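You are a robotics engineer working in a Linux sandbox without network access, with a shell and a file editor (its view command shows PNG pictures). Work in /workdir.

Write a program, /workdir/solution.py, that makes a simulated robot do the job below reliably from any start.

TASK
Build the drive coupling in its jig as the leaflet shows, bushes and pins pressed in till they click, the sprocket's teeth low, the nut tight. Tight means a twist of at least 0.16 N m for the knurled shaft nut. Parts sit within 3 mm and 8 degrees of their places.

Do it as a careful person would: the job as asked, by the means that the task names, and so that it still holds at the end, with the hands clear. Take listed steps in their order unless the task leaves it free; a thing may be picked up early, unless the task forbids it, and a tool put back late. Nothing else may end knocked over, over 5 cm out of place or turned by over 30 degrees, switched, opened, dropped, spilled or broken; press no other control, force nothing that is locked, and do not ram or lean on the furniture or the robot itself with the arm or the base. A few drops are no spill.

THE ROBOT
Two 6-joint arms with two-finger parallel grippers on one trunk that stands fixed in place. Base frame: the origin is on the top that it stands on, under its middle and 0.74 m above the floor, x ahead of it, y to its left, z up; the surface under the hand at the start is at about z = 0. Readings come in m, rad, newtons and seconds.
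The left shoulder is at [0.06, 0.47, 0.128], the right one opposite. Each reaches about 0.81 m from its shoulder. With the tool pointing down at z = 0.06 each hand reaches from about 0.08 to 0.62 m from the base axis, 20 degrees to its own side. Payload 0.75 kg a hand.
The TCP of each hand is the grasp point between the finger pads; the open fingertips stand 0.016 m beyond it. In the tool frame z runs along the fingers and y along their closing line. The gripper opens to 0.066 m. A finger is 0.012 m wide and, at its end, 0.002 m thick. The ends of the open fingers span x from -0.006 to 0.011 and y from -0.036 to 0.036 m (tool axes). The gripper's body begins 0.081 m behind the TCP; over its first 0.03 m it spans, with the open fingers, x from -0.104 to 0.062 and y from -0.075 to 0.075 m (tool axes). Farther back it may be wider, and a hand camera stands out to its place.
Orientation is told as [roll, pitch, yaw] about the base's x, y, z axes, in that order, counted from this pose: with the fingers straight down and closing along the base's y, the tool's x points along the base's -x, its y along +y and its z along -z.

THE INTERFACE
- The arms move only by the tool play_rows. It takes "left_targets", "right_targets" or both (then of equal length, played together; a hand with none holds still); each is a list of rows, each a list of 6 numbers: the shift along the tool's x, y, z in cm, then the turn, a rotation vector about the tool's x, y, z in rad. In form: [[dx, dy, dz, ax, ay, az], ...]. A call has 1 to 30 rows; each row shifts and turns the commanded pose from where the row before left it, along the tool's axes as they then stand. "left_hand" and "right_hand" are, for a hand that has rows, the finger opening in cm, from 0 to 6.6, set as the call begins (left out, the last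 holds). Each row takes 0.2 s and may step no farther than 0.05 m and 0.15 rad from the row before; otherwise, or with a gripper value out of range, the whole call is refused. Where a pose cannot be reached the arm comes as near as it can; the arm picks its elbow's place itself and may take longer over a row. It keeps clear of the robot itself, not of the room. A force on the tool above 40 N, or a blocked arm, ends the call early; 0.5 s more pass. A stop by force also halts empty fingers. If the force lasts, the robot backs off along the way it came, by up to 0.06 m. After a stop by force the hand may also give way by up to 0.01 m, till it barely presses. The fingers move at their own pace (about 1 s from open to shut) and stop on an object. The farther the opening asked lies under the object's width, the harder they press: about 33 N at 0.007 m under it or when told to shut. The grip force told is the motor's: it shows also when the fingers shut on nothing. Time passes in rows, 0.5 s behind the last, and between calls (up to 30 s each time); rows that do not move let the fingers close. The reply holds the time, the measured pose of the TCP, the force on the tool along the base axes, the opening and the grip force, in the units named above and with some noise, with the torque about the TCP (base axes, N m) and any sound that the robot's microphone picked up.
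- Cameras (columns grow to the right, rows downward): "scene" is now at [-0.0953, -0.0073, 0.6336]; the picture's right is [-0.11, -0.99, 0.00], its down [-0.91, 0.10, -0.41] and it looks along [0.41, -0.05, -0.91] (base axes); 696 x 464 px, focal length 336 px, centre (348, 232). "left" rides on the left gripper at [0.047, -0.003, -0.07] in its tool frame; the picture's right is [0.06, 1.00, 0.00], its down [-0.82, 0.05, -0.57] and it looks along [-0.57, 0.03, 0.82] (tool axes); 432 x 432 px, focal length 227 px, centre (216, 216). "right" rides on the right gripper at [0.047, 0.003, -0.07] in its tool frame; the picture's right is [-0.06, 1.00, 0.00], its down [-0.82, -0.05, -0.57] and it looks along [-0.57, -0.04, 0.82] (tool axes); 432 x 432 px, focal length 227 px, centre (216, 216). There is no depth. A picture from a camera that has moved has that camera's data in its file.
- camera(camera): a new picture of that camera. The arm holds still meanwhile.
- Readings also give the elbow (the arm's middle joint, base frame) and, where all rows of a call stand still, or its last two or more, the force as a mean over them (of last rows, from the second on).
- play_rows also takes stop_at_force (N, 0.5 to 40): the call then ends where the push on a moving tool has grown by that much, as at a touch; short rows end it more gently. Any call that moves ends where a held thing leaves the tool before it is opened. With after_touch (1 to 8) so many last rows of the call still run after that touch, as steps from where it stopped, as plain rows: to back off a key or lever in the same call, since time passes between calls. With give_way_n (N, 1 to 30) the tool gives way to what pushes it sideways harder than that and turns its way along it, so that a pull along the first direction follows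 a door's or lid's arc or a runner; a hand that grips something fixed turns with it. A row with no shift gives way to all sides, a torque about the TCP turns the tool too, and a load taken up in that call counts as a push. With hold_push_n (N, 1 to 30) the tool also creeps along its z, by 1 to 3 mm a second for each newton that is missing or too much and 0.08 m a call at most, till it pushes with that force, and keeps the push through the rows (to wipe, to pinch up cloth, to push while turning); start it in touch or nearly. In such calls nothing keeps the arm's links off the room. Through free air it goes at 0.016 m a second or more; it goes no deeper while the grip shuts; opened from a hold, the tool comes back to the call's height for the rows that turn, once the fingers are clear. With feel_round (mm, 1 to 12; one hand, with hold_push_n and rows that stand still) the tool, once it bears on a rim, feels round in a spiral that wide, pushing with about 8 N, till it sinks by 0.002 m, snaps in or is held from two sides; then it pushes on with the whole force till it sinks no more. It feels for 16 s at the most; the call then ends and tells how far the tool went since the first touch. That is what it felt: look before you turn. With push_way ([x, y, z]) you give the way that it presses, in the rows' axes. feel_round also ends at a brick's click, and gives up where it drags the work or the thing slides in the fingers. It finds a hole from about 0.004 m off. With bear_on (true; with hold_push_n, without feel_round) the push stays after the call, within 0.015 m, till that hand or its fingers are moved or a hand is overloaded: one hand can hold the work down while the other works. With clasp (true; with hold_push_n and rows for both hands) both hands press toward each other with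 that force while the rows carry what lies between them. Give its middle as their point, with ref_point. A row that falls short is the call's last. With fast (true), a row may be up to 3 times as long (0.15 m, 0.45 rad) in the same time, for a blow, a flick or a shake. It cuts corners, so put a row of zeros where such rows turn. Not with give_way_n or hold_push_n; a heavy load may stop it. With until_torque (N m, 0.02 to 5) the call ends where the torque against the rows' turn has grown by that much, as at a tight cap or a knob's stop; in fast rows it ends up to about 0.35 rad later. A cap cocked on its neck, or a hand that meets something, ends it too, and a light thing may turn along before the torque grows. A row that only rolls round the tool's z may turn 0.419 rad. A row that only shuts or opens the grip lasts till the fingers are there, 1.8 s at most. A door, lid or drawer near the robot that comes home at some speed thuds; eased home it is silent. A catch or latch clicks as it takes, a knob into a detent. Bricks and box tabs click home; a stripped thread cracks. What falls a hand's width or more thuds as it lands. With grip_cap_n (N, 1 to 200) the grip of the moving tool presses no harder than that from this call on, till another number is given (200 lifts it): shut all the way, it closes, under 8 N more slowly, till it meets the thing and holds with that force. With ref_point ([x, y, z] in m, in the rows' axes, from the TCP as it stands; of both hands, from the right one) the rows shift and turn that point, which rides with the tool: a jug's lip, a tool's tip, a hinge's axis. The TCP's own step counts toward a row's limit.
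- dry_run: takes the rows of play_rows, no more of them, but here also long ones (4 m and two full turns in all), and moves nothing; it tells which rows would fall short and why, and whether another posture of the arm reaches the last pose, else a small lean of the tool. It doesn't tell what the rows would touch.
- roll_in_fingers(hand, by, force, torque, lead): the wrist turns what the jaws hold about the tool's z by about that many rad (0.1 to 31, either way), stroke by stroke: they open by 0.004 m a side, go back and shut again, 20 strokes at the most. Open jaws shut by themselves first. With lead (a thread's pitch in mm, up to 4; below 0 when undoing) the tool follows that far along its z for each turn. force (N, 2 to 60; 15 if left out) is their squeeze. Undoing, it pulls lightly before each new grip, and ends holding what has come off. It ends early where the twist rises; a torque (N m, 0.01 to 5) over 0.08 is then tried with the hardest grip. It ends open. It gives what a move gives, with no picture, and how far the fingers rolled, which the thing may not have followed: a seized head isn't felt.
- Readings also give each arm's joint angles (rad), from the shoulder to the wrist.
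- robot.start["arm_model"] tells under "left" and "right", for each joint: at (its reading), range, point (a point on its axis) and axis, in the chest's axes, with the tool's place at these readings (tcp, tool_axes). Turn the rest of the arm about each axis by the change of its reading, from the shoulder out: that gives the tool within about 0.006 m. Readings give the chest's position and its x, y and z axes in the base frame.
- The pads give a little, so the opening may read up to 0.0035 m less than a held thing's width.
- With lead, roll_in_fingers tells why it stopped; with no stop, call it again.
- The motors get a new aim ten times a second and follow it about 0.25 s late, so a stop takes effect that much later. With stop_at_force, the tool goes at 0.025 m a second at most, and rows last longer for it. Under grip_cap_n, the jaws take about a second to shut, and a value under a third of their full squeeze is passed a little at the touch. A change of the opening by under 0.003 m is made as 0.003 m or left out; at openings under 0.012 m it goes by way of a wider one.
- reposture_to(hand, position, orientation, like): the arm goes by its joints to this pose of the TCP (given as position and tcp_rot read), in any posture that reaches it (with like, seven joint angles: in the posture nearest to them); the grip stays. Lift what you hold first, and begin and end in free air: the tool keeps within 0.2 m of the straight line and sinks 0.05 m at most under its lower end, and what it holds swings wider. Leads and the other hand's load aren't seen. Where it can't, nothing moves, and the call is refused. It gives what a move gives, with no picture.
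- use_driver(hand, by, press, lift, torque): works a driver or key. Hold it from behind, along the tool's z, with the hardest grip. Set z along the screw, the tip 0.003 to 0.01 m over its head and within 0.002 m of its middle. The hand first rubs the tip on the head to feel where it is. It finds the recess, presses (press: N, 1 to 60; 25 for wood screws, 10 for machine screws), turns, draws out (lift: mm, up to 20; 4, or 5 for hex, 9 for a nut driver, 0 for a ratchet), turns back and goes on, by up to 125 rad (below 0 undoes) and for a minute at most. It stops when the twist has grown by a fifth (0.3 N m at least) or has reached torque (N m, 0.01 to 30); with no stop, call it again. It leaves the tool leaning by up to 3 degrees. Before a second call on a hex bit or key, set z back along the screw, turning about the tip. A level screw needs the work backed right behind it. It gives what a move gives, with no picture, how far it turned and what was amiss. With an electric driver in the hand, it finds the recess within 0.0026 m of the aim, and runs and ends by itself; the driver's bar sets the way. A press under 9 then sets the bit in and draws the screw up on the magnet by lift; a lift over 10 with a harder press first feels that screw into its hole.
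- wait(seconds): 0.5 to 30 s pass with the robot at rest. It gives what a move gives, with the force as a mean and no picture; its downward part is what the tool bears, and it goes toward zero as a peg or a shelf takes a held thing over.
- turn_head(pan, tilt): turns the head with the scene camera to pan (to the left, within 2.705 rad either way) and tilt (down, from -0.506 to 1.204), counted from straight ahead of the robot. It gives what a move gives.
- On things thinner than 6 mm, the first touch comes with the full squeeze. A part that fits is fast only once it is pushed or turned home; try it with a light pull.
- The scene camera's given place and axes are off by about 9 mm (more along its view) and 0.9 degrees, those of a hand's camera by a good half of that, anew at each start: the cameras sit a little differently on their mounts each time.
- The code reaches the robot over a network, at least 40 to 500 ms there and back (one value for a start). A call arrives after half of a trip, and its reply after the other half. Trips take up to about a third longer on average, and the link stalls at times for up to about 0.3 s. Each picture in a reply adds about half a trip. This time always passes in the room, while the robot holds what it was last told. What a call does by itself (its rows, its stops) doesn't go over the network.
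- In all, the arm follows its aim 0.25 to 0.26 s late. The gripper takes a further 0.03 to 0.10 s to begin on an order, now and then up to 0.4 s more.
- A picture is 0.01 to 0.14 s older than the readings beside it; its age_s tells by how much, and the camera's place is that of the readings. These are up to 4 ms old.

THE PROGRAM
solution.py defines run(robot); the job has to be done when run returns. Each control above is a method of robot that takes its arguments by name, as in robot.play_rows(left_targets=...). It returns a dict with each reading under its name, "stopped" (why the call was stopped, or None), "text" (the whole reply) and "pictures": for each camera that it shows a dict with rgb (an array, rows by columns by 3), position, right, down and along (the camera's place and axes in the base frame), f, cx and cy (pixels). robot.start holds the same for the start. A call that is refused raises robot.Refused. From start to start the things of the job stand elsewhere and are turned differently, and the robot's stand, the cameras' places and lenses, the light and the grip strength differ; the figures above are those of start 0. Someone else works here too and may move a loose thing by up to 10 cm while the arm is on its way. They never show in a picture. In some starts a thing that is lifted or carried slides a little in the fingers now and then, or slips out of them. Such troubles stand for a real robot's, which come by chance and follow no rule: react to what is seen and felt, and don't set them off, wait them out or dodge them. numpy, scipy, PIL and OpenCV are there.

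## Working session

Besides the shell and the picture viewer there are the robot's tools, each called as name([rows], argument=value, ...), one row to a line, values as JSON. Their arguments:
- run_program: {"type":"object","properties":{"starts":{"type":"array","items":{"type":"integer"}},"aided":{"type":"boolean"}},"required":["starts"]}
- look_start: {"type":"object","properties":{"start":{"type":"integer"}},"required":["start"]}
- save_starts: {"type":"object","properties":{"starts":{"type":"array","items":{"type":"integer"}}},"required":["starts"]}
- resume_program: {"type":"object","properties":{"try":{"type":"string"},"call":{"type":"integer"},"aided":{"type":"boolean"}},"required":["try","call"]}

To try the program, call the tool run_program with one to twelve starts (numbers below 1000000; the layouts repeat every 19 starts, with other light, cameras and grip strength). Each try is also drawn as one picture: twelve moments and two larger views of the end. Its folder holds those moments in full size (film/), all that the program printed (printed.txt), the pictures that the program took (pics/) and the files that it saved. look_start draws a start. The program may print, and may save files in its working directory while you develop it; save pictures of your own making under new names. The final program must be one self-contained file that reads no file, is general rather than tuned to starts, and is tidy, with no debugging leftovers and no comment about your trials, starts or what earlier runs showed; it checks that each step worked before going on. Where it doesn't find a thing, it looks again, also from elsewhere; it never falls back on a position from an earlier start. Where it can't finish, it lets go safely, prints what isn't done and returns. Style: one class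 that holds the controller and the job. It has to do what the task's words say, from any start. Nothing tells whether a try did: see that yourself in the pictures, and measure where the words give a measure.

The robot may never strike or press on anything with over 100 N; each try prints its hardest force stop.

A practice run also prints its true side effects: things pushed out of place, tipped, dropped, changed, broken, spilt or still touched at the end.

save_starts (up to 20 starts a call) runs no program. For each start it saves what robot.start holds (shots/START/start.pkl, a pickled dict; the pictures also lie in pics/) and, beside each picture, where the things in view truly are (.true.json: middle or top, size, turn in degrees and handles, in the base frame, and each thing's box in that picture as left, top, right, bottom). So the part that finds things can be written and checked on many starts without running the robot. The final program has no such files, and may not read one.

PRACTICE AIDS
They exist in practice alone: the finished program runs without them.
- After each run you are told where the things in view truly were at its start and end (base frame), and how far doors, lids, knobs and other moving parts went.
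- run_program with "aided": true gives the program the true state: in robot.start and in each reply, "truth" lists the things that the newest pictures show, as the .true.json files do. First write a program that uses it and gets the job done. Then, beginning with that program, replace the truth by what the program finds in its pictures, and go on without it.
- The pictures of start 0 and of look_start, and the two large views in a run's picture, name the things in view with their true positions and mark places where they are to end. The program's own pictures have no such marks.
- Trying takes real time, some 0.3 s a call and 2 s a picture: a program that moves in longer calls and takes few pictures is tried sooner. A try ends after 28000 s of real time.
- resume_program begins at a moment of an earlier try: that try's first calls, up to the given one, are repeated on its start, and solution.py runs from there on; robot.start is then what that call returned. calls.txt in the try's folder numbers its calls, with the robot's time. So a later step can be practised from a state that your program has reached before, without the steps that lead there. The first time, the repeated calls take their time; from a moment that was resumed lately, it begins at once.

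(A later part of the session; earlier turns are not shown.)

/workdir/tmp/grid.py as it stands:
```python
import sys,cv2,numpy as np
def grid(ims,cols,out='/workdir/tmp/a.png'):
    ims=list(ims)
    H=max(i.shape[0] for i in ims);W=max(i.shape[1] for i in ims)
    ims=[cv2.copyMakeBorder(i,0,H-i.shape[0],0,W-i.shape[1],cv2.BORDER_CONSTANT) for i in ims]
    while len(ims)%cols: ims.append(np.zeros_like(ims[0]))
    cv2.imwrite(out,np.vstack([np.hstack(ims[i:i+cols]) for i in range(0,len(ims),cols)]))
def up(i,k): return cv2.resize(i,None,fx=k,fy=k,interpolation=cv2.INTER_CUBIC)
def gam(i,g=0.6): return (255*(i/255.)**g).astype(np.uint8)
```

```bash
cd /workdir && sed -n 240,460p src/g_job.py; cat src/h_pick.py
```

```text
    def gaps(self, tool, points, obstacles):
        placed = carry(tool, points[:, :3])
        gaps = np.minimum(column_gaps(placed, obstacles), clutter_gaps(placed, self.clutter))
        return np.minimum(gaps, placed[:, 2] + 2 * MM) - points[:, 3]

    def awkwardness(self, hand, tool, opening, obstacles, rise=HOVER, sink=0.0):
        """How awkward it is to come down to a pose from above; infinite where the arm cannot."""
        lifts = [shift(z=z) @ tool for z in (sink, rise / 3, rise)]
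        joints = self.joints_for(hand, tool)
        spare = leeway(joints)
        spare = min(spare, leeway(self.joints_for(hand, lifts[-1]))) if spare > 0 else spare
        if spare <= 0:
            return np.inf
        gaps = np.concatenate([self.gaps(lift, gripper_points(opening), obstacles) for lift in lifts])
        if gaps.min() < -4 * MM:
            return np.inf
        crowding = np.sum(np.maximum(1 - gaps / (14 * MM), 0) ** 3) / 4 + 5 * max(-gaps.min(), 0) / MM
        stretch = 3 * max(1 - spare / 0.3, 0) ** 2 + 1.5 * max(1.1 - joints[2], 0)
        return crowding + stretch + 0.1 * abs(joints[5]) + 0.1 * abs(joints[3])

    def best_tool(self, hand, tools, *limits):
        return min(((self.awkwardness(hand, tool, *limits), tool) for tool in tools), key=lambda pair: pair[0])

    def tucked(self, hand, waist=0.0, roll=0.0):
        joints = backward(hand, pose(SHOULDERS[hand] + (0.22, 0, 0.125)) @ DOWN)
        return np.r_[waist, joints[1:5], roll]

    def travel(self, hand, target, **options):
        """Go by the joints to a pose, on the shortest of some ways that is free."""
        arm, obstacles = self.arms[hand], self.obstacles()
        points = gripper_points(max(arm.opening, self.width(hand)))
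        if arm.held:
            points = np.vstack([points, shape_points(SHAPES[arm.held.kind], arm.held.pose)])
        ends = [self.joints(hand), self.joints_for(hand, target)]

        def gap(joints):
            return self.gaps(self.tool(hand, joints), points, obstacles).min()

        def detours(joints):
            tucked = self.tucked(hand, joints[0], joints[5])
            lifted = [self.joints_for(hand, shift(z=z) @ self.tool(hand, joints)) for z in (0.03, 0.07, 0.12, 0.18)]
            return [joints] + [q for q in lifted if leeway(q) > 0] + [joints + s * (tucked - joints) for s in (0.3, 0.6, 1)]

        def spaced(corners, pace):
            tips = np.array([forward(hand, q)[:3, 3] for q in corners])
            lengths = np.maximum(np.linalg.norm(np.diff(tips, axis=0), axis=1) / 0.04,
                                 abs(np.diff(corners, axis=0)).max(1) / 0.13) + 1e-6
            marks = np.r_[0, np.cumsum(lengths)]
            return np.array([np.interp(pace(marks[-1]), marks, column) for column in np.transpose(corners)]).T

        def eased(length):
            speeds = np.r_[0.3, 0.65, np.ones(max(int(np.ceil(length - 2)), 0)), 0.6, 0.3, 0.12, 0.04]
            return np.cumsum(speeds) * length / speeds.sum()

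        def shortfall(corners):
            way = spaced(corners, lambda length: np.arange(0.3, length, 0.4))
            tips = np.array([forward(hand, q)[:3, 3] for q in [*ends, *way]])
            needed = np.min([gap(q) + 0.4 * np.linalg.norm(tips[2:] - tip, axis=1) for q, tip in zip(ends, tips)], 0)
            return max((min(need - 2 * MM, 0.025) - gap(q) for q, need in zip(way, needed)), default=0)

        ways = [[ends[0], a, b, ends[1]] for a in detours(ends[0]) for b in detours(ends[1])]
        ways.sort(key=lambda corners: len(spaced(corners, lambda length: np.arange(0, length, 0.1))))
        way = next((way for way in ways if shortfall(way) <= 0), None) or min(ways, key=shortfall)
        self.follow(hand, spaced(way, eased), **options)

    def parked(self, hand):
        return abs(self.joints(hand) - self.tucked(hand)).max() < 0.1

    def make_room(self, hand):
        self.park(HANDS[1 - HANDS.index(hand)])

    def park(self, hand):
        if not self.parked(hand):
            self.arms[hand].opening = OPEN
            self.travel(hand, self.tool(hand, self.tucked(hand)), **{hand + "_hand": OPEN * 100})

    # ------------------------------------------------------------ looking

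    def look(self, hand):
        picture, tool = self.robot.camera(camera=hand)["pictures"][hand], self.tool(hand)
        view = make_view(picture, tool @ self.arms[hand].mount)
        view.hidden = finger_silhouette(view, tool, self.width(hand))
        return view

    def survey(self):
        """Park the hands and map the bench with the scene camera."""
        for hand in HANDS:
            self.park(hand)
        picture = self.robot.camera(camera="scene")["pictures"]["scene"]
        view = make_view(picture, self.scene_error @ told_pose(picture))
        if self.hub is None:
            fit = find_hub(view, classify_pixels(view))
            if fit is None or fit.quality < 0.6:
                raise Setback("the lower hub is not in sight")
            self.hub = pose((*fit.pose[:2, 3], HUB_FACE)) @ turn_z(wrap(heading(fit.pose[:3, 0]), np.pi / 2))
        view.hidden = silhouette(view, JIG, self.hub, 1) | silhouette(view, self.assembly(), self.hub, 2)
        pixels = classify_pixels(view)
        self.note_parts(find_parts(view, pixels))
        known = view.hidden.copy()
        for part in self.parts:
            known |= silhouette(view, SHAPES[part.kind], part.pose, 3)
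        self.clutter = clutter_field(view, pixels, known)

    def note_parts(self, seen):
        """List the parts just seen, and keep in mind as many of the earlier ones as are missing."""
        def missed(part):
            return sum(other.kind == part.kind and flat_gap(other.pose, part.pose) < 0.02 for other in self.misses)

        seen = [part for part in seen if column_gaps(part.pose[None, :3, 3], ROBOT_COLUMNS[:1])[0] > 0.005]
        earlier = [part for part in self.parts if all(flat_gap(part.pose, other.pose) > 0.025 for other in seen)]
        self.parts = sorted(seen, key=lambda part: missed(part) - part.overlap)
        for part in self.parts:
            part.doubt = missed(part)
        for part in earlier:
            needed = sum(len(self.free_places(step)) for step in STEPS if step.kind == part.kind)
            if len(self.candidates(part.kind)) < needed:
                self.parts.append(part)

    def candidates(self, kind):
        return [part for part in self.parts if part.kind == kind and part.doubt < 2]

    def bench_view(self, hand):
        """A hand's picture without the jig, and the loose parts in it."""
        view = self.look(hand)
        view.hidden |= silhouette(view, self.assembly(), self.hub, 1)
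        return view, find_parts(view, classify_pixels(view))

    def search(self, kind):
        """Look over the bench with the hands' cameras till a part of this kind shows."""
        for hand, side in zip(HANDS, (1, -1)):
            for x, y in LOOKOUTS:
                tools = [place @ turn_y(tilt * DEG) @ DOWN @ shift(0.02, 0, -0.13)
                         for place in spins(shift(x, side * y), 12) for tilt in (0, -20)]
                cost, tool = self.best_tool(hand, tools, OPEN + 0.02, self.obstacles(), 0.01)
                if cost < 5:
                    self.travel(hand, tool)
                    self.note_parts([part for part in self.bench_view(hand)[1] if part.kind == kind
                                     and part.overlap > 0.7 and flat_gap(part.pose, shift(x, side * y)) < 0.17])
                    if self.candidates(kind):
                        return
            self.park(hand)

    def find_mount(self, hand):
        """Place a hand's camera by where it sees the fingers, against another background if need be."""
        shape = finger_shape(self.width(hand))
        for waist in (0, 0.3, 0.6, 0.9):
            self.travel(hand, self.tool(hand, self.tucked(hand, waist)))
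            view, tool = self.look(hand), self.tool(hand)
            view.hidden[:] = False
            starts = [slide_outline(view, shape, pose(back * MM * view.pose[:3, 2]) @ tool, 36)[1]
                      for back in range(-24, 25, 3)]
            fit = max((fit_outline(view, shape, start, (6, 6, 6, 0.6, 0.6, 0.6), tool, spans=(6, 4, 3, 2, 2))
                       for start in starts), key=lambda fit: fit.quality)
            if fit.quality > 0.85 - 0.2 * waist:
                self.arms[hand].mount = inverse(fit.pose) @ view.pose
                return
        raise Setback(f"the {hand} camera does not show the fingers clearly")

    def calibrate(self, hand):
        """Learn an arm's errors from varied views of the lower hub."""
        obstacles, shape, taken = self.obstacles(), SHAPES["lower hub"], []
        for _ in range(9):
            distance = 0.095 if taken else 0.15
            tools = [place @ turn_y(tilt * DEG) @ DOWN @ shift(0.2 * distance, 0, -distance)
                     for place in spins(self.hub, 12) for tilt in (-15, 0, 25, 50)]
            options = [(self.joints_for(hand, tool), tool) for tool in tools
                       if self.awkwardness(hand, tool, OPEN + 0.03, obstacles, 0.01) < 2]
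            if not options or len(taken) == 5:
                break
            joints, tool = max(options, key=lambda option: min(
                (np.linalg.norm((option[0] - q) * (2, 2, 2, 1, 1, 0.6)) for q in taken), default=-option[1][2, 2]))
            self.travel(hand, tool)
            view = self.look(hand)
            tries = [slide_outline(view, shape, self.hub @ turn_z(yaw * DEG), 45) for yaw in (-6, 0, 6)]
            fit = fit_outline(view, shape, max(tries, key=lambda t: t[0])[1], (30, 30, 30, 6, 6, 8),
                              spans=(10, 8, 6, 5, 4, 3, 2, 2, 1.5))
            taken.append(joints)
            if fit.quality > 0.6:
                self.add_sighting(hand, fit)

    def add_sighting(self, hand, fit):
        """Solve anew for both arms' errors and the hub's place."""
        joints = self.joints(hand)
        noise = fit.covariance + np.diag([0.3 * MM] * 3 + [0.12 * DEG] * 3) ** 2
        self.sightings.append((hand, joints, self.torques(hand, joints), inverse(self.tool(hand)) @ fit.pose,
                               np.linalg.inv(np.linalg.cholesky(noise))))

        def unpack(values):
            errors = {name: USUAL_ERRORS + ERROR_SPREAD * part for name, part in zip(HANDS, values[:30].reshape(2, -1))}
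            return errors, self.hub @ shift(*values[30:32] * 0.03) @ turn_z(values[32] * 0.1)

        def misses(values):
            errors, hub = unpack(values)
            return np.concatenate([values] + [
                weight @ to_twist(inverse(hub) @ true_pose(name, q, torques, errors[name]) @ seen)
                for name, q, torques, seen, weight in self.sightings])

        errors, hub = unpack(least_squares(misses, np.zeros(33), method="lm", max_nfev=300).x)
        self.scene_error = pose(hub[:3, 3] - self.hub[:3, 3]) @ self.scene_error
        self.hub = hub
        for name in HANDS:
            self.arms[name].errors = errors[name]

    def prepare(self):
        for hand in HANDS:
            self.take_aim(hand)
            self.travel(hand, self.tool(hand, self.tucked(hand, self.joints(hand)[0])))
            self.park(hand)
        self.reply = self.robot.turn_head(pan=0.0, tilt=1.1)
        self.survey()
        for hand in HANDS:
            self.find_mount(hand)
            self.calibrate(hand)
            self.park(hand)
    # ------------------------------------------------------------ taking and setting down

    def bench_plan(self, hand, part, place, grasp):
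        """The best way to hold a part with this grasp where it rests at a place."""
        opening = min((GRIPS[part.kind].width + 14) * MM, OPEN)
        tools = [spun @ grasp for spun in spins(place, 2 if part.stance == "lying" else 24)]
        cost, tool = self.best_tool(hand, tools, opening, self.obstacles(but=part))
        return Plan(cost, hand, grasp, tool)

    def seat(self, step, at):
        return self.hub @ shift(at[0] * MM, at[1] * MM, step.seat * MM)

    def seat_plan(self, hand, step, grasp):
        """The best way to bring a part that is held so to one of its free places, and that place."""
        opening, obstacles = (GRIPS[step.kind].width + 7) * MM, self.obstacles()
        plans = []
        for at in self.free_places(step):
            tools = [seat @ grasp for seat in spins(self.seat(step, at), 4 if step.kind == "upper hub" else 24)]
            cost, tool = self.best_tool(hand, tools, opening, obstacles, (step.clear - step.seat + 12) * MM, 3 * MM)
            plans.append((Plan(cost, hand, grasp, tool), at))
        return min(plans, key=lambda pair: pair[0].cost)

    def free_places(self, step):
        return [at for at in step.places if (step, at) not in self.fitted]

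    def free_spots(self, part):
        """Poses for a part to rest in, with room around them, where both arms may reach."""
        spots = np.array([(x, y, 0.02) for x in np.arange(0.08, 0.46, 0.04) for y in np.arange(-0.3, 0.31, 0.04)])
        room = np.minimum(column_gaps(spots, self.obstacles(but=part)), clutter_gaps(spots, self.clutter))
        room -= max(radius(SHAPES[part.kind]), 0.025)
        best = np.argsort(0.3 * abs(spots[:, 1]) - np.minimum(room, 0.06))
        return [place @ STANCES[part.kind][part.stance] for spot in spots[best][room[best] > 0.02][:25]
                for place in spins(shift(*spot[:2]), 12 if part.stance == "lying" else 1)]

    def choose(self, step):
        """A part for this step, how to take it, and how to set it down first if it cannot go straight on."""
        onward = {(hand, tilt): cost + self.seat_plan(hand, step, grasp_pose(step.kind, tilt))[0].cost
                  for hand in HANDS for tilt, cost in GRIPS[step.kind].leans.items()}
        onward = {key: cost for key, cost in onward.items() if np.isfinite(cost)}
        parts = self.candidates(step.kind)

        def straight_on(part, place):
            plans = [(self.bench_plan(hand, part, place, grasp_pose(step.kind, tilt)), cost + 5 * part.doubt)
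                     for (hand, tilt), cost in onward.items()]
            return min(((plan.cost + cost, plan) for plan, cost in plans), key=lambda pair: pair[0],
                       default=(np.inf, None))

        options = [(*straight_on(part, part.pose), None, part) for part in parts[:len(self.free_places(step))]]
        for part in parts:
            if min(option[0] for option in options) < DETOUR + 2:
                break
            takes = [(self.bench_plan(hand, part, part.pose, grasp_pose(step.kind, tilt)), cost)
                     for hand in HANDS for tilt, cost in BENCH_LEANS[part.stance].items()]
            takes = sorted((take for take in takes if np.isfinite(take[0].cost)), key=lambda t: t[0].cost + t[1])[:3]
            for place in self.free_spots(part) if takes else ():
                then = straight_on(part, place)[0]
                for take, cost in takes if np.isfinite(then) else ():
                    put = self.bench_plan(take.hand, part, place, take.grasp)
                    options.append((DETOUR + take.cost + cost + put.cost + then, take, put, part))
        cost, take, put, part = min(options, key=lambda option: option[0], default=(np.inf, None, None, None))
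        if not np.isfinite(cost):
            raise Setback(f"no {step.kind} is in sight and in reach")
        return part, take, put

    def measure(self, hand, part):
        """Find a part again in the hand's picture; None if it is not there."""
        (view, seen), shape = self.bench_view(hand), SHAPES[part.kind]
        starts = [(part.pose, 30)] + [(other.pose, 6) for other in seen if flat_gap(other.pose, part.pose) < 0.03
                                      and (other.kind, other.stance) == (part.kind, part.stance)]
        if part.stance == "lying":
            heed_tint(view)
            place = best_fit(fit_resting(view, shape, start, reach, range(-16, 17, 4), (3, 3, 0.3, 0.1, 0.1, 3))
                             for start, reach in starts).pose
            level = pose(place[:3, 3]) @ turn_z(heading(place[:3, 2]))
            fit = best_fit(fit_outline(view, shape, pose(along * MM * level[:3, 0]) @ place,
                                       (10, 0.5, 0.2, 0.1, 0.1, 1), place, level, spans=(3, 2, 2, 1.5))
                           for along in np.arange(-9, 10, 1.5))
        else:
            yaws = range(-42, 46, 6) if part.kind == "upper hub" else (0,)
            fit = best_fit(fit_resting(view, shape, start, reach, yaws) for start, reach in starts)
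        if fit.quality < (0.4 if part.stance == "lying" else 0.5):
            return None
        upright = fit.pose[:3, 2] if part.stance == "lying" else part.pose[:3, 2]
        part.pose = pose(fit.pose[:3, 3], swing(fit.pose[:3, 2], upright)[:3, :3] @ fit.pose[:3, :3])
        return fit

    def pick(self, part, plan):
        hand, arm, grip = plan.hand, self.arms[plan.hand], GRIPS[part.kind]
        self.make_room(hand)
        arm.opening = OPEN
        self.travel(hand, shift(z=HOVER + 0.01) @ plan.tool, **{hand + "_hand": OPEN * 100})
        tool, opening = plan.tool, min((grip.width + 14) * MM, OPEN)
        for rise in (max(height(SHAPES[part.kind]) * part.pose[2, 2] - grip.tips * MM, 0.015) + 0.007, None):
            before = part.pose
            if not self.measure(hand, part):
                self.parts = [other for other in self.parts if other is not part]
                self.misses.append(part)
                raise Setback(f"the {part.kind} is not where it was")
            turn = wrap(heading(part.pose[:3, 2]) - heading(before[:3, 2])) if part.stance == "lying" else 0.0
            if abs(turn) > 0.5:
                raise Setback(f"the {part.kind} lies the other way")
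            tool = pose(part.pose[:3, 3]) @ turn_z(turn) @ pose(-before[:3, 3]) @ tool
            if rise:
                self.slide(hand, shift(z=rise) @ tool)
        self.grip(hand, opening)
        self.home_in(hand, tool, run_up=10 * MM, pace=3 * MM)
        self.grip(hand, 0.0)
        if not self.holds(hand, part.kind):
            raise Setback(f"the fingers missed the {part.kind}")
        gripped = inverse(self.tool(hand)) @ (part.pose if part.kind == "upper hub" else tool @ inverse(plan.grasp))
        gripped[1, 3] = 0
        self.parts = [other for other in self.parts if other is not part]
        arm.held = SimpleNamespace(kind=part.kind, stance=part.stance, pose=gripped)
        self.slide(hand, shift(z=HOVER) @ tool)
        self.check_held(hand, self.look(hand))

    def holds(self, hand, kind):
        """Whether the fingers stand as far apart as that part is wide; a bush gives."""
        return -(14 if kind == "bush" else 5) < self.width(hand) / MM - GRIPS[kind].width < 2

    def check_held(self, hand, view):
        """Measure how the part sits in the fingers, where it may have slid or swung."""
        held, tool = self.arms[hand].held, self.tool(hand)
        if not self.holds(hand, held.kind):
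            raise Setback(f"the {held.kind} has slipped")
        shape, pinch = SHAPES[held.kind], tool @ pose(PAD_TIP - 6 * MM * UP)
        if held.kind == "bush":
            shape = shape._replace(squash=(self.width(hand) + MM) / (2 * radius(shape)))
        fits = []
        for angle in np.array([0, 10, -10, 20, -20, 30, -30, 42, -42]) * DEG:
            expected = pinch @ turn_y(angle) @ inverse(pinch) @ tool @ held.pose
            tries = [fit_outline(view, shape, start, (1.5, 0.5, 1, 0.7, 3, 3), expected, pinch)
                     for start in (expected, slide_outline(view, shape, expected, 12)[1])]
            fits += [fit._replace(evidence=fit.evidence * (0.75 if angle else 1)) for fit in tries]
        fit = best_fit(fits)
        if fit.quality > 0.5:
            held.pose = inverse(tool) @ fit.pose
        return fit

    def sight_hub(self, hand, view):
        """Where the hand's camera has the assembly, in that arm's own reckoning; it can turn in the jig."""
        held, shape = self.arms[hand].held, self.assembly()
        hidden = view.hidden.copy()
        if held:
            view.hidden |= silhouette(view, SHAPES[held.kind], self.tool(hand) @ held.pose, 3)
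        slid, fits = slide_outline(view, shape, self.hub, 12)[1], []
        for yaw in range(-36, 37, 4):
            turn = turn_z(yaw * DEG)
            for start in (slid,) if yaw else (slid, self.hub):
                fit = fit_outline(view, shape, start @ turn, (3, 3, 0.8, 0.3, 0.3, 2), self.hub @ turn)
                fits.append(fit._replace(evidence=fit.evidence - (6 + 0.2 * abs(yaw) if yaw else 0)))
        view.hidden = hidden
        fit = self.last_fit = best_fit(fits)
        if fit.quality < 0.5:
            return self.hub
        self.hub = self.hub @ turn_z(heading((inverse(self.hub) @ fit.pose)[:3, 0]))
        return fit.pose
```

```bash
cd /workdir && cat src/i_fit.py; cat tmp/dev.py tmp/x4.py
```

```text
    def let_go(self, hand):
        arm = self.arms[hand]
        kind, arm.held = arm.held.kind, None
        self.take_aim(hand)
        self.grip(hand, (GRIPS[kind].width + 7) * MM)

    def set_down(self, plan):
        hand = plan.hand
        foot = plan.tool @ self.arms[hand].held.pose
        tool = shift(z=(plan.tool @ inverse(plan.grasp))[2, 3] - foot[2, 3]) @ plan.tool
        self.travel(hand, shift(z=0.025) @ tool)
        self.slide(hand, shift(z=-1.5 * MM) @ tool, pace=0.006)
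        self.let_go(hand)
        self.slide(hand, shift(z=HOVER) @ tool)

    def lift_clear(self, hand):
        """Raise the held part straight up, off the shaft if it is on it."""
        tool = self.tool(hand)
        foot = tool @ self.arms[hand].held.pose
        top = HUB_FACE + height(self.assembly()) if flat_gap(foot, self.hub) < 0.015 else 0.0
        self.slide(hand, shift(z=max(top + 0.012 - foot[2, 3], 0.025)) @ tool, pace=0.004)

    def put_back(self, hand):
        held = self.arms[hand].held
        self.lift_clear(hand)
        self.check_held(hand, self.look(hand))
        plans = [self.bench_plan(hand, held, place, inverse(held.pose)) for place in self.free_spots(held)]
        plans = [plan for plan in plans if np.isfinite(plan.cost)]
        if not plans:
            raise Setback(f"there is no room to put the {held.kind} down")
        self.set_down(min(plans, key=lambda plan: plan.cost))
        self.unaccounted = False

    # ------------------------------------------------------------ fitting

    def rise(self, hand, seat):
        """How high the held part's foot is over a seat."""
        return (self.tool(hand) @ self.arms[hand].held.pose - seat)[2, 3]

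    def beside_hub(self, hand, tool):
        """A pose near this one where the held pin does not melt into the bright hub in the picture."""
        held = self.arms[hand].held
        for way in (0.035, 0.05, 0.065):
            tools = [pose(way * spun[:3, 0]) @ tool for spun in spins(np.eye(4))]
            tools = [moved for moved in tools if flat_gap(moved @ held.pose, self.hub) > 0.071]
            cost, best = self.best_tool(hand, tools, self.width(hand), self.obstacles(), 0.005)
            if cost < 4:
                return best
        return tool

    def line_up(self, hand, step):
        """Bring the held part over its place and see both in one picture; give the seat and which place it is."""
        held = self.arms[hand].held
        plan, at = self.seat_plan(hand, step, inverse(held.pose))
        if not np.isfinite(plan.cost):
            raise Setback(f"the {step.kind} cannot be brought to its place as it is held")
        on_hub = inverse(self.hub) @ plan.tool @ held.pose
        above = shift(z=(step.clear - step.seat + 13) * MM) @ plan.tool
        self.travel(hand, self.beside_hub(hand, above) if step.kind == "pin" else above)
        view = self.look(hand)
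        self.check_held(hand, view)
        if step.kind == "pin":
            self.slide(hand, above)
            view = self.look(hand)
        return (self.hub if step.kind == "upper hub" else self.sight_hub(hand, view)) @ on_hub, at

    def feel_in(self, hand, step, seat):
        """Lower the held part lightly into its mouth; where it is held up, stir it in widening circles."""
        arm, mouth = self.arms[hand], (step.mouth - step.seat) * MM
        foot, tool = arm.held.pose[:3, 3], shift(z=mouth) @ seat @ inverse(arm.held.pose)
        depth = min(0.6 * mouth, 6 * MM)
        self.slide(hand, shift(z=max(step.clear - step.mouth + 4, 11) * MM) @ tool)
        self.home_in(hand, shift(z=-depth / 2) @ tool, foot, gap=depth / 2 + 2.5 * MM, run_up=7 * MM)
        aim, asked, circles = arm.aim, self.rise(hand, seat), [0.8 * MM, 1.6 * MM, 2.5 * MM, 3.5 * MM]
        while self.rise(hand, seat) > mouth - depth:
            miss, lag = (seat - self.tool(hand) @ arm.held.pose)[:2, 3], self.rise(hand, seat) - asked
            drop = 3.7 * MM - max(lag, 0) if lag < 2.5 * MM else 0.7 * MM
            aim, asked = aim + self.fine_turns(hand, foot, np.r_[0.5 * miss, -drop]), asked - drop
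            if lag < 2.5 * MM:
                self.rock(hand, np.linspace(arm.aim, aim, 7)[1:])
            elif circles:
                size = circles.pop(0)
                self.rock(hand, [aim + self.fine_turns(hand, foot, size * turn_z(angle)[:3, 0])
                                 for angle in np.arange(20) * np.pi / 6] + [aim])
            else:
                return False
        return True

    def sink(self, hand, seat):
        """Lower the held part in short steps till it is held up; tell how far it stays from home."""
        held, stalls = self.arms[hand].held, 0
        rise = self.rise(hand, seat)
        while stalls < 3 and rise > 0.5 * MM:
            self.slide(hand, shift(z=max(rise - 5 * MM, -2 * MM)) @ seat @ inverse(held.pose), pace=0.002)
            if flat_gap(self.tool(hand) @ held.pose, seat) > 3.5 * MM:
                return np.inf
            before, rise = rise, self.rise(hand, seat)
            stalls = stalls + 1 if rise > before - MM else 0
        return rise

    def insert(self, hand, step):
        """Put the held part into a place of its own, and tell which."""
        for _ in range(3):
            seat, at = self.line_up(hand, step)
            self.sounds.clear()
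            if step.kind == "nut":
                self.screw_on(hand, step, seat)
                return at
            if self.feel_in(hand, step, seat) and self.sink(hand, seat) < min(9, 0.6 * (step.mouth - step.seat)) * MM:
                return at
            self.lift_clear(hand)
        raise Setback(f"the {step.kind} does not go in")

    def fit(self, hand, step):
        self.unaccounted = True
        at = self.insert(hand, step)
        self.let_go(hand)
        self.slide(hand, shift(z=0.035) @ self.tool(hand))
        rise = self.inspect(hand, step, at)
        if not self.settle(step, at, rise):
            raise Setback(f"the {step.kind} is not in its place")

    def settle(self, step, at, rise=None):
        """Make sure that a part is in its place, and press it home if it is not yet."""
        for _ in range(4):
            home = self.clicked() if step.kind in PUSH_FITS else rise is not None and rise < 2.5 * MM
            if home:
                break
            hand, tool = self.pressing_pose(step, at)
            if rise is None:
                self.travel(hand, shift(z=0.04) @ tool, **{hand + "_hand": 5})
                rise = self.inspect(hand, step, at)
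                if rise is None:
                    return False
            elif step.kind != "nut":
                self.press(hand, step, tool, rise)
                rise = None if self.clicked() else self.inspect(hand, step, at)
        if rise is not None and rise > 2.5 * MM and not self.clicked():
            return False
        self.fitted.append((step, at))
        self.sounds.clear()
        self.unaccounted = False
        return True

    def clicked(self):
        return any("snap" in sound or "click" in sound for sound in self.sounds)

    def inspect(self, hand, step, at):
        """How high a part that was let go stands over its seat; None if it is not seen there."""
        view, part, below = self.look(hand), SHAPES[step.kind], self.assembly()
        hidden = view.hidden.copy()
        for z in (0, 0.01, 0.02):
            view.hidden |= silhouette(view, part, shift(z=z) @ self.seat(step, at), 2)
        hub = self.sight_hub(hand, view) if step.kind != "upper hub" else self.hub
        view.hidden = hidden
        seat = hub @ inverse(self.hub) @ self.seat(step, at)
        fits = []
        for z in np.arange(0, step.clear - step.seat + 3, 2):
            blockers = raised(below, -step.seat - z, -np.array(at)).solids
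            shape = part._replace(solids=part.solids + tuple(s._replace(edges="") for s in blockers))
            fits.append(fit_outline(view, shape, seat @ shift(z=z * MM), (0.4, 0.4, 3, 1, 1, 1), spans=(3, 2, 2, 1.5)))
        fit = max(fits, key=lambda fit: fit.quality)
        self.last_fit = fit
        return (fit.pose - seat)[2, 3] if fit.quality > 0.4 else None

    def pressing_pose(self, step, at):
        """The hand, with the other one parked, and the tool's pose to press on a part in its place."""
        opening, top = PRESSES[step.kind]
        tools = [spun @ turn_y(tilt * DEG) @ DOWN @ pose(-PAD_TIP) for tilt in (0, 12, -12)
                 for spun in spins(self.seat(step, at) @ shift(z=top * MM))]
        obstacles = self.obstacles()
        _, hand, tool = min(((self.awkwardness(hand, tool, opening * MM, obstacles, 0.04, 3 * MM)
                              + 8 * lean(tool, DOWN) + 0.7 * self.parked(hand), hand, tool)
                             for hand in HANDS for tool in tools), key=lambda option: option[0])
        self.make_room(hand)
        return hand, tool

    def press(self, hand, step, tool, rise):
        """Press a part home with the fingertips, harder and harder till it clicks."""
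        self.travel(hand, shift(z=max(rise, 0) + 0.02) @ tool)
        self.grip(hand, PRESSES[step.kind][0] * MM)
        self.home_in(hand, shift(z=max(rise, 0)) @ tool, gap=3.5 * MM, run_up=5 * MM, pace=2.5 * MM)
        for force in (7, 14, 20, 25, 29, 33, 37) if step.kind in PUSH_FITS else (6, 12):
            self.push(hand, tool, force)
            if self.clicked() or self.reply[hand + "_wrist_force"][2] > 32 or flat_gap(self.tool(hand), tool) > 8 * MM:
                break
        self.push(hand, tool, 0)
        self.slide(hand, shift(z=0.035) @ tool)
        self.grip(hand, 0.05)

    # ------------------------------------------------------------ the nut

    def roll(self, hand, angle, **options):
        """Roll the hand, the way that runs a nut down, and give the torque that it then reads."""
        aim = self.arms[hand].aim + ROLL * SENSES[hand] * angle
        self.play(hand, [aim, aim, aim], **options)
        return self.reply[hand + "_wrist_torque"][2]

    def roll_left(self, hand):
        return STROKE / 2 - (self.arms[hand].aim * SENSES[hand])[5]

    def new_grip(self, hand, seat):
        """Open, roll back, take the nut again, and bear down so that the hub does not turn in the jig."""
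        self.take_aim(hand)
        self.grip(hand, 0.04)
        self.roll(hand, self.roll_left(hand) - STROKE)
        now = self.tool(hand)
        tool = pose(seat[:3, 3] + 7.5 * MM * UP, (swing(now[:3, 2], -UP) @ now)[:3, :3]) @ pose(-ROLL_TIP)
        self.slide(hand, shift(z=7 * MM) @ tool)
        self.home_in(hand, tool, ROLL_TIP, run_up=5 * MM, pace=2.5 * MM)
        self.grip(hand, 0.0)
        if not self.holds(hand, "nut"):
            raise Setback("the fingers missed the nut")
        return self.tool(hand)

    def screw_on(self, hand, step, seat):
        arm, mouth = self.arms[hand], (step.mouth - step.seat) * MM
        foot = arm.held.pose[:3, 3]
        self.home_in(hand, shift(z=mouth) @ seat @ inverse(arm.held.pose), foot, gap=1.5 * MM)
        aim = arm.aim + self.fine_turns(hand, foot, (mouth - self.rise(hand, seat) - 4 * MM) * UP)
        self.rock(hand, np.linspace(arm.aim, aim, 9)[1:])
        turned = self.roll_left(hand)
        running = [self.roll(hand, turned)]
        while turned < 60:
            if self.roll_left(hand) < 0.05:
                tool = self.new_grip(hand, seat)
                if turned > 25:
                    self.push(hand, tool, 16)
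            angle = min(self.roll_left(hand), max(31 - turned, 0.12), STROKE / 3)
            torque = self.roll(hand, angle)
            turned += angle
            running.append(torque)
            if len(running) > 10 and (torque > np.median(running) + 0.25 or min(running[-4:]) > np.median(running) + 0.07):
                break
        self.nut_log = turned, running

    def attempt(self, step):
        self.survey()
        if self.unaccounted and len(self.candidates(step.kind)) < len(self.free_places(step)):
            self.unaccounted = False
            if any(self.settle(step, at) for at in self.free_places(step)):
                return
            self.survey()
        if not self.candidates(step.kind):
            self.searches += 1
            if self.searches > 3: raise RuntimeError('searches')
            self.search(step.kind)
            self.survey()
        part, take, put = self.choose(step)
        self.pick(part, take)
        if put:
            self.set_down(put)
        else:
            self.fit(take.hand, step)

    def recover(self):
        """Get the hands free after a setback, putting back what they still hold."""
        for hand, arm in self.arms.items():
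            if not self.parked(hand):
                self.take_aim(hand)
                if arm.held and self.holds(hand, arm.held.kind):
                    self.put_back(hand)
                else:
                    arm.held = None
                    self.grip(hand, min(self.width(hand) + 0.012, OPEN))
                    self.slide(hand, shift(z=0.03) @ self.tool(hand))

    def build(self):
        self.prepare()
        troubled = False
        for step in STEPS:
            for _ in range(6 + 3 * len(step.places)):
                try:
                    if troubled:
                        self.recover()
                    troubled = False
                    self.attempt(step)
                except Setback as setback:
                    print(setback)
                    troubled = True
                if not self.free_places(step):
                    break
            else:
                raise Setback(f"the {step.kind} is not fitted")
        for hand in HANDS:
            self.park(hand)


# ======================================================== development
import sys, pickle, os, json, time, traceback
np.set_printoptions(precision=2, suppress=True, linewidth=220)
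def kd(nm): return {'lower coupling hub':'lower hub','upper coupling hub':'upper hub'}.get(nm,nm.split()[-1])
def tw(M): return to_twist(M)*([1e3]*3+[1/DEG]*3)
class Spy:
    def __init__(s, robot):
        s.r = robot; s.n = 0; s.start = robot.start; s.Refused = robot.Refused; s.truth = {}; s.t0 = time.time() + 1e9
    def __getattr__(s, name):
        def call(**k):
            if s.n > 1150 or time.time() - s.t0 > 3000: raise RuntimeError('too long')
            r = getattr(s.r, name)(**k); s.n += 1
            if 'text' in r:
                extra = [l for l in r['text'].split('\n') if (l.split(':')[0] not in r or not l.startswith(('left_','right_','time'))) and not l.startswith(('chest','head pan','truth')) and 'allow a turn' not in l and l.strip()]
                if name != 'camera' and (extra or r.get('stopped')): print('   [%d %s]' % (s.n, name), ' '.join(extra)[:330])
            if name == 'camera': s.truth = r.get('truth', [])
            return r
        return call
class Dev(CouplingBuilder):
    def __init__(s, robot):
        sys.stdout = open('out.txt', 'w', buffering=1); os.makedirs('v', exist_ok=True)
        super().__init__(Spy(robot)); s.tag = ''
    def look(s, hand):
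        v = super().look(hand); v.n = s.robot.n
        pickle.dump(dict(rgb=v.rgb.astype(np.uint8), pose=v.pose, f=v.f, c=v.centre, tool=s.tool(hand), width=s.width(hand), hand=hand, tag=s.tag,
                         hub=s.hub, truth=s.robot.truth, held=s.arms[hand].held and vars(s.arms[hand].held), fitted=[(tuple(a),b) for a,b in s.fitted]), open('v/%04d.pkl' % v.n, 'wb'))
        return v
    def add_sighting(s, hand, fit):
        print('sight', s.robot.n, hand, round(fit.quality, 2), tw(inverse(s.hub) @ fit.pose)); super().add_sighting(hand, fit)
    def find_mount(s, hand):
        m = s.arms[hand].mount; n = s.robot.n; super().find_mount(hand); print('mount', 2 / (s.robot.n - n), tw(inverse(m) @ s.arms[hand].mount))
    def save(s, name):
        d = {k: v for k, v in vars(s).items() if k not in ('robot', 'reply', 'last_fit')}
        d['fitted'] = [(STEPS.index(a), b) for a, b in s.fitted]
        pickle.dump((s.robot.n, d), open('st_%s.pkl' % name, 'wb')); print('==', name, 'call', s.robot.n)
    def load(s, path):
        s.robot.n, d = pickle.load(open('/workdir/runs/' + path, 'rb')); vars(s).update(d); s.fitted = [(STEPS[a], b) for a, b in s.fitted]
    def show(s, hand, tag, target=None):
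        r = s.reply; T = s.tool(hand)
        print(tag, 'n', s.robot.n, 'tip', carry(T, PAD_TIP) * 1e3, '' if target is None else 'err %s' % np.r_[(carry(T, PAD_TIP) - carry(target, PAD_TIP)) * 1e3, tw(inverse(target) @ T)[3:]],
              'lag', (s.joints(hand) - s.arms[hand].aim - DROOP * s.torques(hand, s.joints(hand))).round(4) * 1e3, 'F', r[hand + '_wrist_force'], 'w', s.width(hand))
def resumed(robot):
    if len(robot.start.get('pictures', ())) < 3:
        robot.start = dict(robot.start, pictures=pickle.load(open('/workdir/shots/0/start.pkl', 'rb'))['pictures'])
    return robot

def P(*a): print('  ', *a)
def _note(s, name, kind, after):
    s.robot.fits.append((s.robot.n, name, kind, after)); pickle.dump(s.robot.fits, open('fits.pkl', 'wb'))
def _diff(before, after, R=None):
    F = pose(before[:3, 3], R); return tw(inverse(F) @ after @ inverse(before) @ F).round(1)
def hook(f):
    name = f.__name__[1:]; base = getattr(CouplingBuilder, name)
    setattr(Dev, name, lambda s, *a, **k: f(s, lambda: base(s, *a, **k), *a, **k))
@hook
def _measure(s, go, hand, part):
    b = part.pose
    r = go()
    if r is None: P('measure', s.robot.n, 'FAIL', b[:2, 3]); return
    _note(s, 'measure', part.kind, part.pose); P('measure', s.robot.n, 'q %.2f' % r.quality, _diff(b, part.pose)[[0, 1, 2, 5]]); return r
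@hook
def _check_held(s, go, hand, view):
    h = s.arms[hand].held; b = s.tool(hand) @ h.pose; r = go(); _note(s, 'held', h.kind, r.pose)
    P('held', s.robot.n, 'q %.2f' % r.quality, _diff(b, r.pose, s.tool(hand)[:3, :3])); return r
@hook
def _sight_hub(s, go, hand, view):
    b = s.hub; r = go(); _note(s, 'hub', None, s.last_fit.pose); P('hub', s.robot.n, 'q %.2f' % s.last_fit.quality, _diff(b, s.last_fit.pose)); return r
@hook
def _inspect(s, go, hand, step, at):
    r = go(); _note(s, 'inspect', step.kind, s.last_fit.pose); P('inspect', s.robot.n, 'q %.2f' % s.last_fit.quality, 'rise', r and round(r * 1e3, 1), _diff(s.seat(step, at), s.last_fit.pose)); return r
Spy.fits = []
@hook
def _grip(s, go, hand, opening, **k):
    go()
    if s.reply[hand + '_grasp_force'] > 1: P('grip', s.robot.n, s.width(hand), s.reply[hand + '_grasp_force'], 'tip z %.1f' % (carry(s.tool(hand), PAD_TIP)[2] * 1e3))
def _foot(s, hand):
    d = (s.tool(hand) @ s.arms[hand].held.pose - s.seat_now)[:3, 3] * 1e3
    return '(%.1f %.1f %.1f F%.0f)' % (*d, s.reply[hand + '_wrist_force'][2])
@hook
def _play(s, go, hand, aims, **k):
    go()
    if s.trace is not None and s.arms[hand].held: s.trace.append(_foot(s, hand))
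Dev.trace = None; Dev.pushes = []
def _traced(s, go, hand, seat, name):
    s.seat_now = seat; s.trace = []
    try: return go()
    finally: P(name, s.robot.n, len(s.trace), ' '.join(s.trace[-4:]), 'w', s.width(hand), 'lean %.1f' % (lean(s.tool(hand) @ s.arms[hand].held.pose, seat) / DEG) if s.arms[hand].held else ''); s.trace = None
@hook
def _feel_in(s, go, hand, step, seat): return _traced(s, go, hand, shift(z=(step.mouth - step.seat) * MM) @ seat, 'feel')
@hook
def _sink(s, go, hand, seat): return _traced(s, go, hand, seat, 'sink')
@hook
def _attempt(s, go, step):
    s.tag = step.kind; go(); s.save('%02d' % len(s.fitted))
@hook
def _fit(s, go, hand, step):
    go()
@hook
def _search(s, go, kind):
    n = s.robot.n; go(); P('SEARCH', kind, n, s.robot.n, [p.pose[:2, 3] for p in s.candidates(kind)])
@hook
def _put_back(s, go, hand): P('PUT BACK', s.robot.n); go()
@hook
def _choose(s, go, step):
    t = time.process_time(); part, take, put = r = go()
    print('##', step.kind, take.hand, 'cost %.1f' % take.cost, 'lean %.0f' % (lean(take.tool, DOWN) / DEG), part.pose[:2, 3], 'ov %.2f' % part.overlap, ('put', put.tool[:2, 3]) if put else '', 'cpu %.1f' % (time.process_time() - t)); return r
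@hook
def _push(s, go, hand, target, force):
    go(); d = (carry(s.tool(hand), PAD_TIP) - carry(target, PAD_TIP)) * 1e3
    s.pushes.append('%d:(%.0f %.1f F%.0f)' % (force, np.hypot(*d[:2]), d[2], s.reply[hand + '_wrist_force'][2]))
@hook
def _press(s, go, *a):
    s.pushes = []
    try: return go()
    finally: P('press', s.robot.n, ' '.join(s.pushes), s.sounds)
def run(robot):
    s = Dev(robot)
    try: s.build()
    except Exception: print(traceback.format_exc()[-450:])
```

```bash
cd /workdir && cat tmp/sum.py tmp/sv.py; cat o.sh; cat tmp/ld.py; for s in 1 4; do echo "=== $s"; grep -v '^   \(measure\|grip\|held\|hub\|feel\|sink\|inspect\|press\)' runs/026_start$s/out.txt | cut -c1-200 | uniq | tail -50; done
```

```text
import sys,re,glob
def nums(s): return [float(x) for x in re.findall(r'-?\d+\.?\d*',s)]
for run in sorted(sum((glob.glob('/workdir/runs/'+a+'*') for a in sys.argv[1].split(',')),[])):
    W=int(sys.argv[2]) if len(sys.argv)>2 else 150
    print('=====',run.split('/')[-1]);head=None;fed='';last=None
    for l in open(run+'/out.txt'):
        l=re.sub(r' +',' ',l.replace('np.float64','').replace('array','')).replace('[ ','[').replace('-0. ','0 ').replace('0. ','0 ').strip()
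        w=l.split()
        if not w or re.match(r'^[~^ ]+$',l): continue
        k=w[0];show=True
        if k=='##': head=l[:62];continue
        if k=='==': fed=l;continue
        if k in('sight','mount'): show=float(w[3 if k=='sight' else 1])<.55 and k=='mount'
        elif k=='measure': show='FAIL' in l or (float(w[3])<.6 and 'pin' not in head) or max(map(abs,nums(l)[2:4]))>14
        elif k=='held': n=nums(l);show=n[1]<.5 or max(map(abs,n[2:5]))>3 or max(map(abs,n[5:7]))>4
        elif k=='hub': n=nums(l);show=n[1]<.55 or max(map(abs,n[2:5]))>2.5
        elif k=='grip': show=False
        elif k=='feel': show=int(w[2])>19 or nums(l.split('(')[-1])[2]>-3.5
        elif k=='sink': show=nums(l.split('(')[-1])[2]>(6.5 if 'bush' in head or 'pin' in head else 2.2)
        elif k=='inspect': show='None' in l or nums(l)[1]<.5 or nums(l)[2]>(7 if 'bush' in head or 'pin' in head else 2.2)
        elif k=='press': show='snap' not in l
        elif k=='TRUE': show=False
        elif 'heard: snap' in l and len(l)<40: show=False
        if show:
            if head and head!=last: print(head);last=head
            print(' ',l[:W])
    print('  last',fed)
# show saved views with their fits: half, then run:call ...
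exec(open('/workdir/tmp/ld.py').read())
ims=[];half=int(sys.argv[1])
for a in sys.argv[2:]:
    if ':' in a:
        r,a=a.split(':');run=glob.glob('/workdir/runs/'+r.replace('.','_start'))[0];FT=pickle.load(open(run+'/fits.pkl','rb')) if glob.glob(run+'/fits.pkl') else []
    n=int(a);v=lv(run+'/v/%04d.pkl'%n);s=CouplingBuilder.__new__(CouplingBuilder);s.fitted=[(Step(*a),b) for a,b in v.d.fitted]
    it=[(SHAPES[k] if k else s.assembly(),P) for m,nm,k,P in FT if m==n]
    im=draw(v,it,(216,205),half,160/half);cv2.putText(im,str(n),(4,14),0,.5,(0,255,255),1);ims.append(im)
grid(ims,min(4,len(ims)))
#!/bin/bash
cat /workdir/runs/$1*/out.txt | sed 's/np.float64//g; s/  */ /g; s/\[ /[/g; s/-0\. /0 /g; s/0\. /0 /g' | grep -vE "^(sight|mount)|^ *[~^]+ *$" | cut -c1-${2:-300}
import pickle,sys,json,glob,numpy as np
exec(compile(''.join(open(f).read()+'\n' for f in sorted(glob.glob('/workdir/src/*.py'))),'src','exec'))
sys.path.insert(0,'/workdir/tmp')
from grid import *
np.set_printoptions(precision=2,suppress=True,linewidth=200)
def kd(nm): return {'lower coupling hub':'lower hub','upper coupling hub':'upper hub'}.get(nm,nm.split()[-1])
def draw(v,items,ctr,half=40,k=5,g=0.7):
    c=np.round(ctr).astype(int);H,W=v.hidden.shape;x0=int(np.clip(c[0]-half,0,W-2*half));y0=int(np.clip(c[1]-half,0,H-2*half))
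    im=up(gam(v.rgb[y0:y0+2*half,x0:x0+2*half,::-1].astype(np.uint8),g),k).copy()
    for (sh,P),col in zip(items,[(0,255,0),(0,0,255),(255,0,255),(0,255,255)]*4):
        for p in visible_edges(v,sh,P)[1]: cv2.circle(im,tuple(np.round((p-(x0,y0)+.5)*k-.5).astype(int).tolist()),1,col,-1)
    return im
def lv(f):
    d=pickle.load(open(f,'rb'));v=make_view(dict(rgb=d['rgb'],f=d['f'],cx=d['c'][0]+.5,cy=d['c'][1]+.5),d['pose'])
    v.hidden=finger_silhouette(v,d['tool'],d['width']);v.d=SimpleNamespace(**d);return v
def state(run,name):
    s=CouplingBuilder.__new__(CouplingBuilder);n,d=pickle.load(open(f'/workdir/runs/{run}/st_{name}.pkl','rb'));vars(s).update(d);s.fitted=[(STEPS[a],b) for a,b in s.fitted];return s
=== 1
   [867 play_rows] stops so far: 1, the hardest at 40 N
   [868 play_rows] stops so far: 1, the hardest at 40 N
   [869 play_rows] stops so far: 1, the hardest at 40 N
   [870 play_rows] stops so far: 1, the hardest at 40 N
   [871 play_rows] stops so far: 1, the hardest at 40 N
   [872 play_rows] stops so far: 1, the hardest at 40 N
   [873 play_rows] stops so far: 1, the hardest at 40 N
   [874 play_rows] stops so far: 1, the hardest at 40 N
   [875 play_rows] stops so far: 1, the hardest at 40 N
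   [876 play_rows] stops so far: 1, the hardest at 40 N
   [877 play_rows] stops so far: 1, the hardest at 40 N
   [878 play_rows] stops so far: 1, the hardest at 40 N
   [879 play_rows] stops so far: 1, the hardest at 40 N
   [880 play_rows] stops so far: 1, the hardest at 40 N
   [881 play_rows] stops so far: 1, the hardest at 40 N
   [882 play_rows] stops so far: 2, the hardest at 40 N stopped in row 2 (right hand): the force on the tool passed its limit at 40 N (the readings are from after the stop); the commanded pose is now 
   [883 reposture_to] stops so far: 2, the hardest at 40 N
the right arm was stopped: stopped in row 2 (right hand): the force on the tool passed its limit at 40 N (the readings are from after the stop); the commanded pose is now the measured one
   [884 reposture_to] stops so far: 2, the hardest at 40 N
   [885 play_rows] stops so far: 2, the hardest at 40 N
   [886 play_rows] stops so far: 2, the hardest at 40 N
   [887 play_rows] stops so far: 2, the hardest at 40 N
## pin right cost 1.6 lean 30 [ 0.05 -0.11] ov 0.81 ('put', array([ 0.12, -0.13])) cpu 3.4
   [889 play_rows] stops so far: 2, the hardest at 40 N
   [891 play_rows] stops so far: 2, the hardest at 40 N
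   [893 play_rows] stops so far: 2, the hardest at 40 N
   [894 play_rows] stops so far: 2, the hardest at 40 N
   [895 play_rows] stops so far: 2, the hardest at 40 N
   [896 play_rows] stops so far: 2, the hardest at 40 N
   [897 play_rows] stops so far: 2, the hardest at 40 N
   [898 play_rows] stops so far: 2, the hardest at 40 N
   [899 play_rows] stops so far: 2, the hardest at 40 N
   [900 play_rows] stops so far: 2, the hardest at 40 N
   [901 play_rows] stops so far: 2, the hardest at 40 N
   [902 play_rows] stops so far: 2, the hardest at 40 N
   [903 play_rows] stops so far: 2, the hardest at 40 N
   [904 play_rows] stops so far: 2, the hardest at 40 N
   [905 play_rows] stops so far: 2, the hardest at 40 N
   [906 play_rows] stops so far: 2, the hardest at 40 N
   [907 play_rows] stops so far: 2, the hardest at 40 N
   [908 play_rows] stops so far: 2, the hardest at 40 N
the hand is held up
Traceback (most recent call last):
  File "solution.py", line 1711, in run
    try: s.build()
         ~~~~~~~^^
  File "solution.py", line 1578, in build
    raise Setback(f"the {step.kind} is not fitted")
<run_path>.Setback: the pin is not fitted

=== 4
mount 1.0 [-0.66  0.32 -8.21  0.4  -0.03 -0.15]
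sight 12 left 0.89 [ 8.73  5.36  1.84  0.63 -0.79 -0.81]
sight 15 left 0.91 [-7.68 -3.84 -0.07  0.54 -0.91 -0.94]
sight 18 left 0.9 [ 0.24 -0.27 -0.2  -0.33 -0.12  0.12]
sight 22 left 0.89 [-0.31  0.69 -1.    0.57 -0.14 -0.11]
sight 24 left 0.89 [ 0.11 -0.   -0.58 -0.57 -0.06  0.04]
mount 1.0 [ 5.12 -0.81  1.1  -0.04 -0.74  0.18]
sight 29 right 0.9 [ 7.84  2.89 -0.29 -0.91 -0.45  1.49]
sight 32 right 0.93 [ 0.97 -0.69  0.04  0.06  0.01  0.09]
sight 35 right 0.92 [-1.2   0.53 -0.41  0.19  0.09  0.1 ]
sight 39 right 0.97 [-0.06  0.26 -0.01 -0.19 -0.99  0.07]
sight 42 right 0.93 [ 0.11 -0.09  0.51  0.16 -0.1   0.03]
## ring left cost 1.5 lean 0 [0.34 0.32] ov 0.93  cpu 0.2
== 01 call 75
## bush left cost 0.0 lean 0 [0.26 0.41] ov 0.77  cpu 1.1
   [124 play_rows] heard: snap
== 02 call 127
## bush left cost 0.0 lean 0 [0.25 0.2 ] ov 0.78  cpu 0.9
   [177 play_rows] heard: snap
== 03 call 180
## bush left cost 0.0 lean 0 [0.23 0.05] ov 0.77  cpu 0.5
   [230 play_rows] heard: snap
== 04 call 233
## bush left cost 0.1 lean 0 [0.54 0.35] ov 0.72  cpu 0.2
   [290 play_rows] heard: snap
== 05 call 293
## upper hub left cost 0.0 lean 0 [0.41 0.23] ov 0.94  cpu 0.1
== 06 call 327
## pin right cost 1.0 lean 30 [ 0.4  -0.33] ov 0.70  cpu 0.5
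   [380 play_rows] heard: snap
== 07 call 383
## pin right cost 1.6 lean 22 [ 0.38 -0.2 ] ov 0.73  cpu 0.4
   [440 play_rows] heard: snap
== 08 call 443
## pin left cost 1.5 lean 15 [0.49 0.1 ] ov 0.71 ('put', array([ 0.17, -0.01])) cpu 3.5
the pin is not where it was
## pin left cost 1.5 lean 15 [0.49 0.1 ] ov 0.71 ('put', array([ 0.17, -0.01])) cpu 3.6
the pin is not where it was
no pin is in sight and in reach
Traceback (most recent call last):
  File "solution.py", line 1711, in run
    try: s.build()
         ~~~~~~~^^
  File "solution.py", line 1578, in build
    raise Setback(f"the {step.kind} is not fitted")
<run_path>.Setback: the pin is not fitted
```

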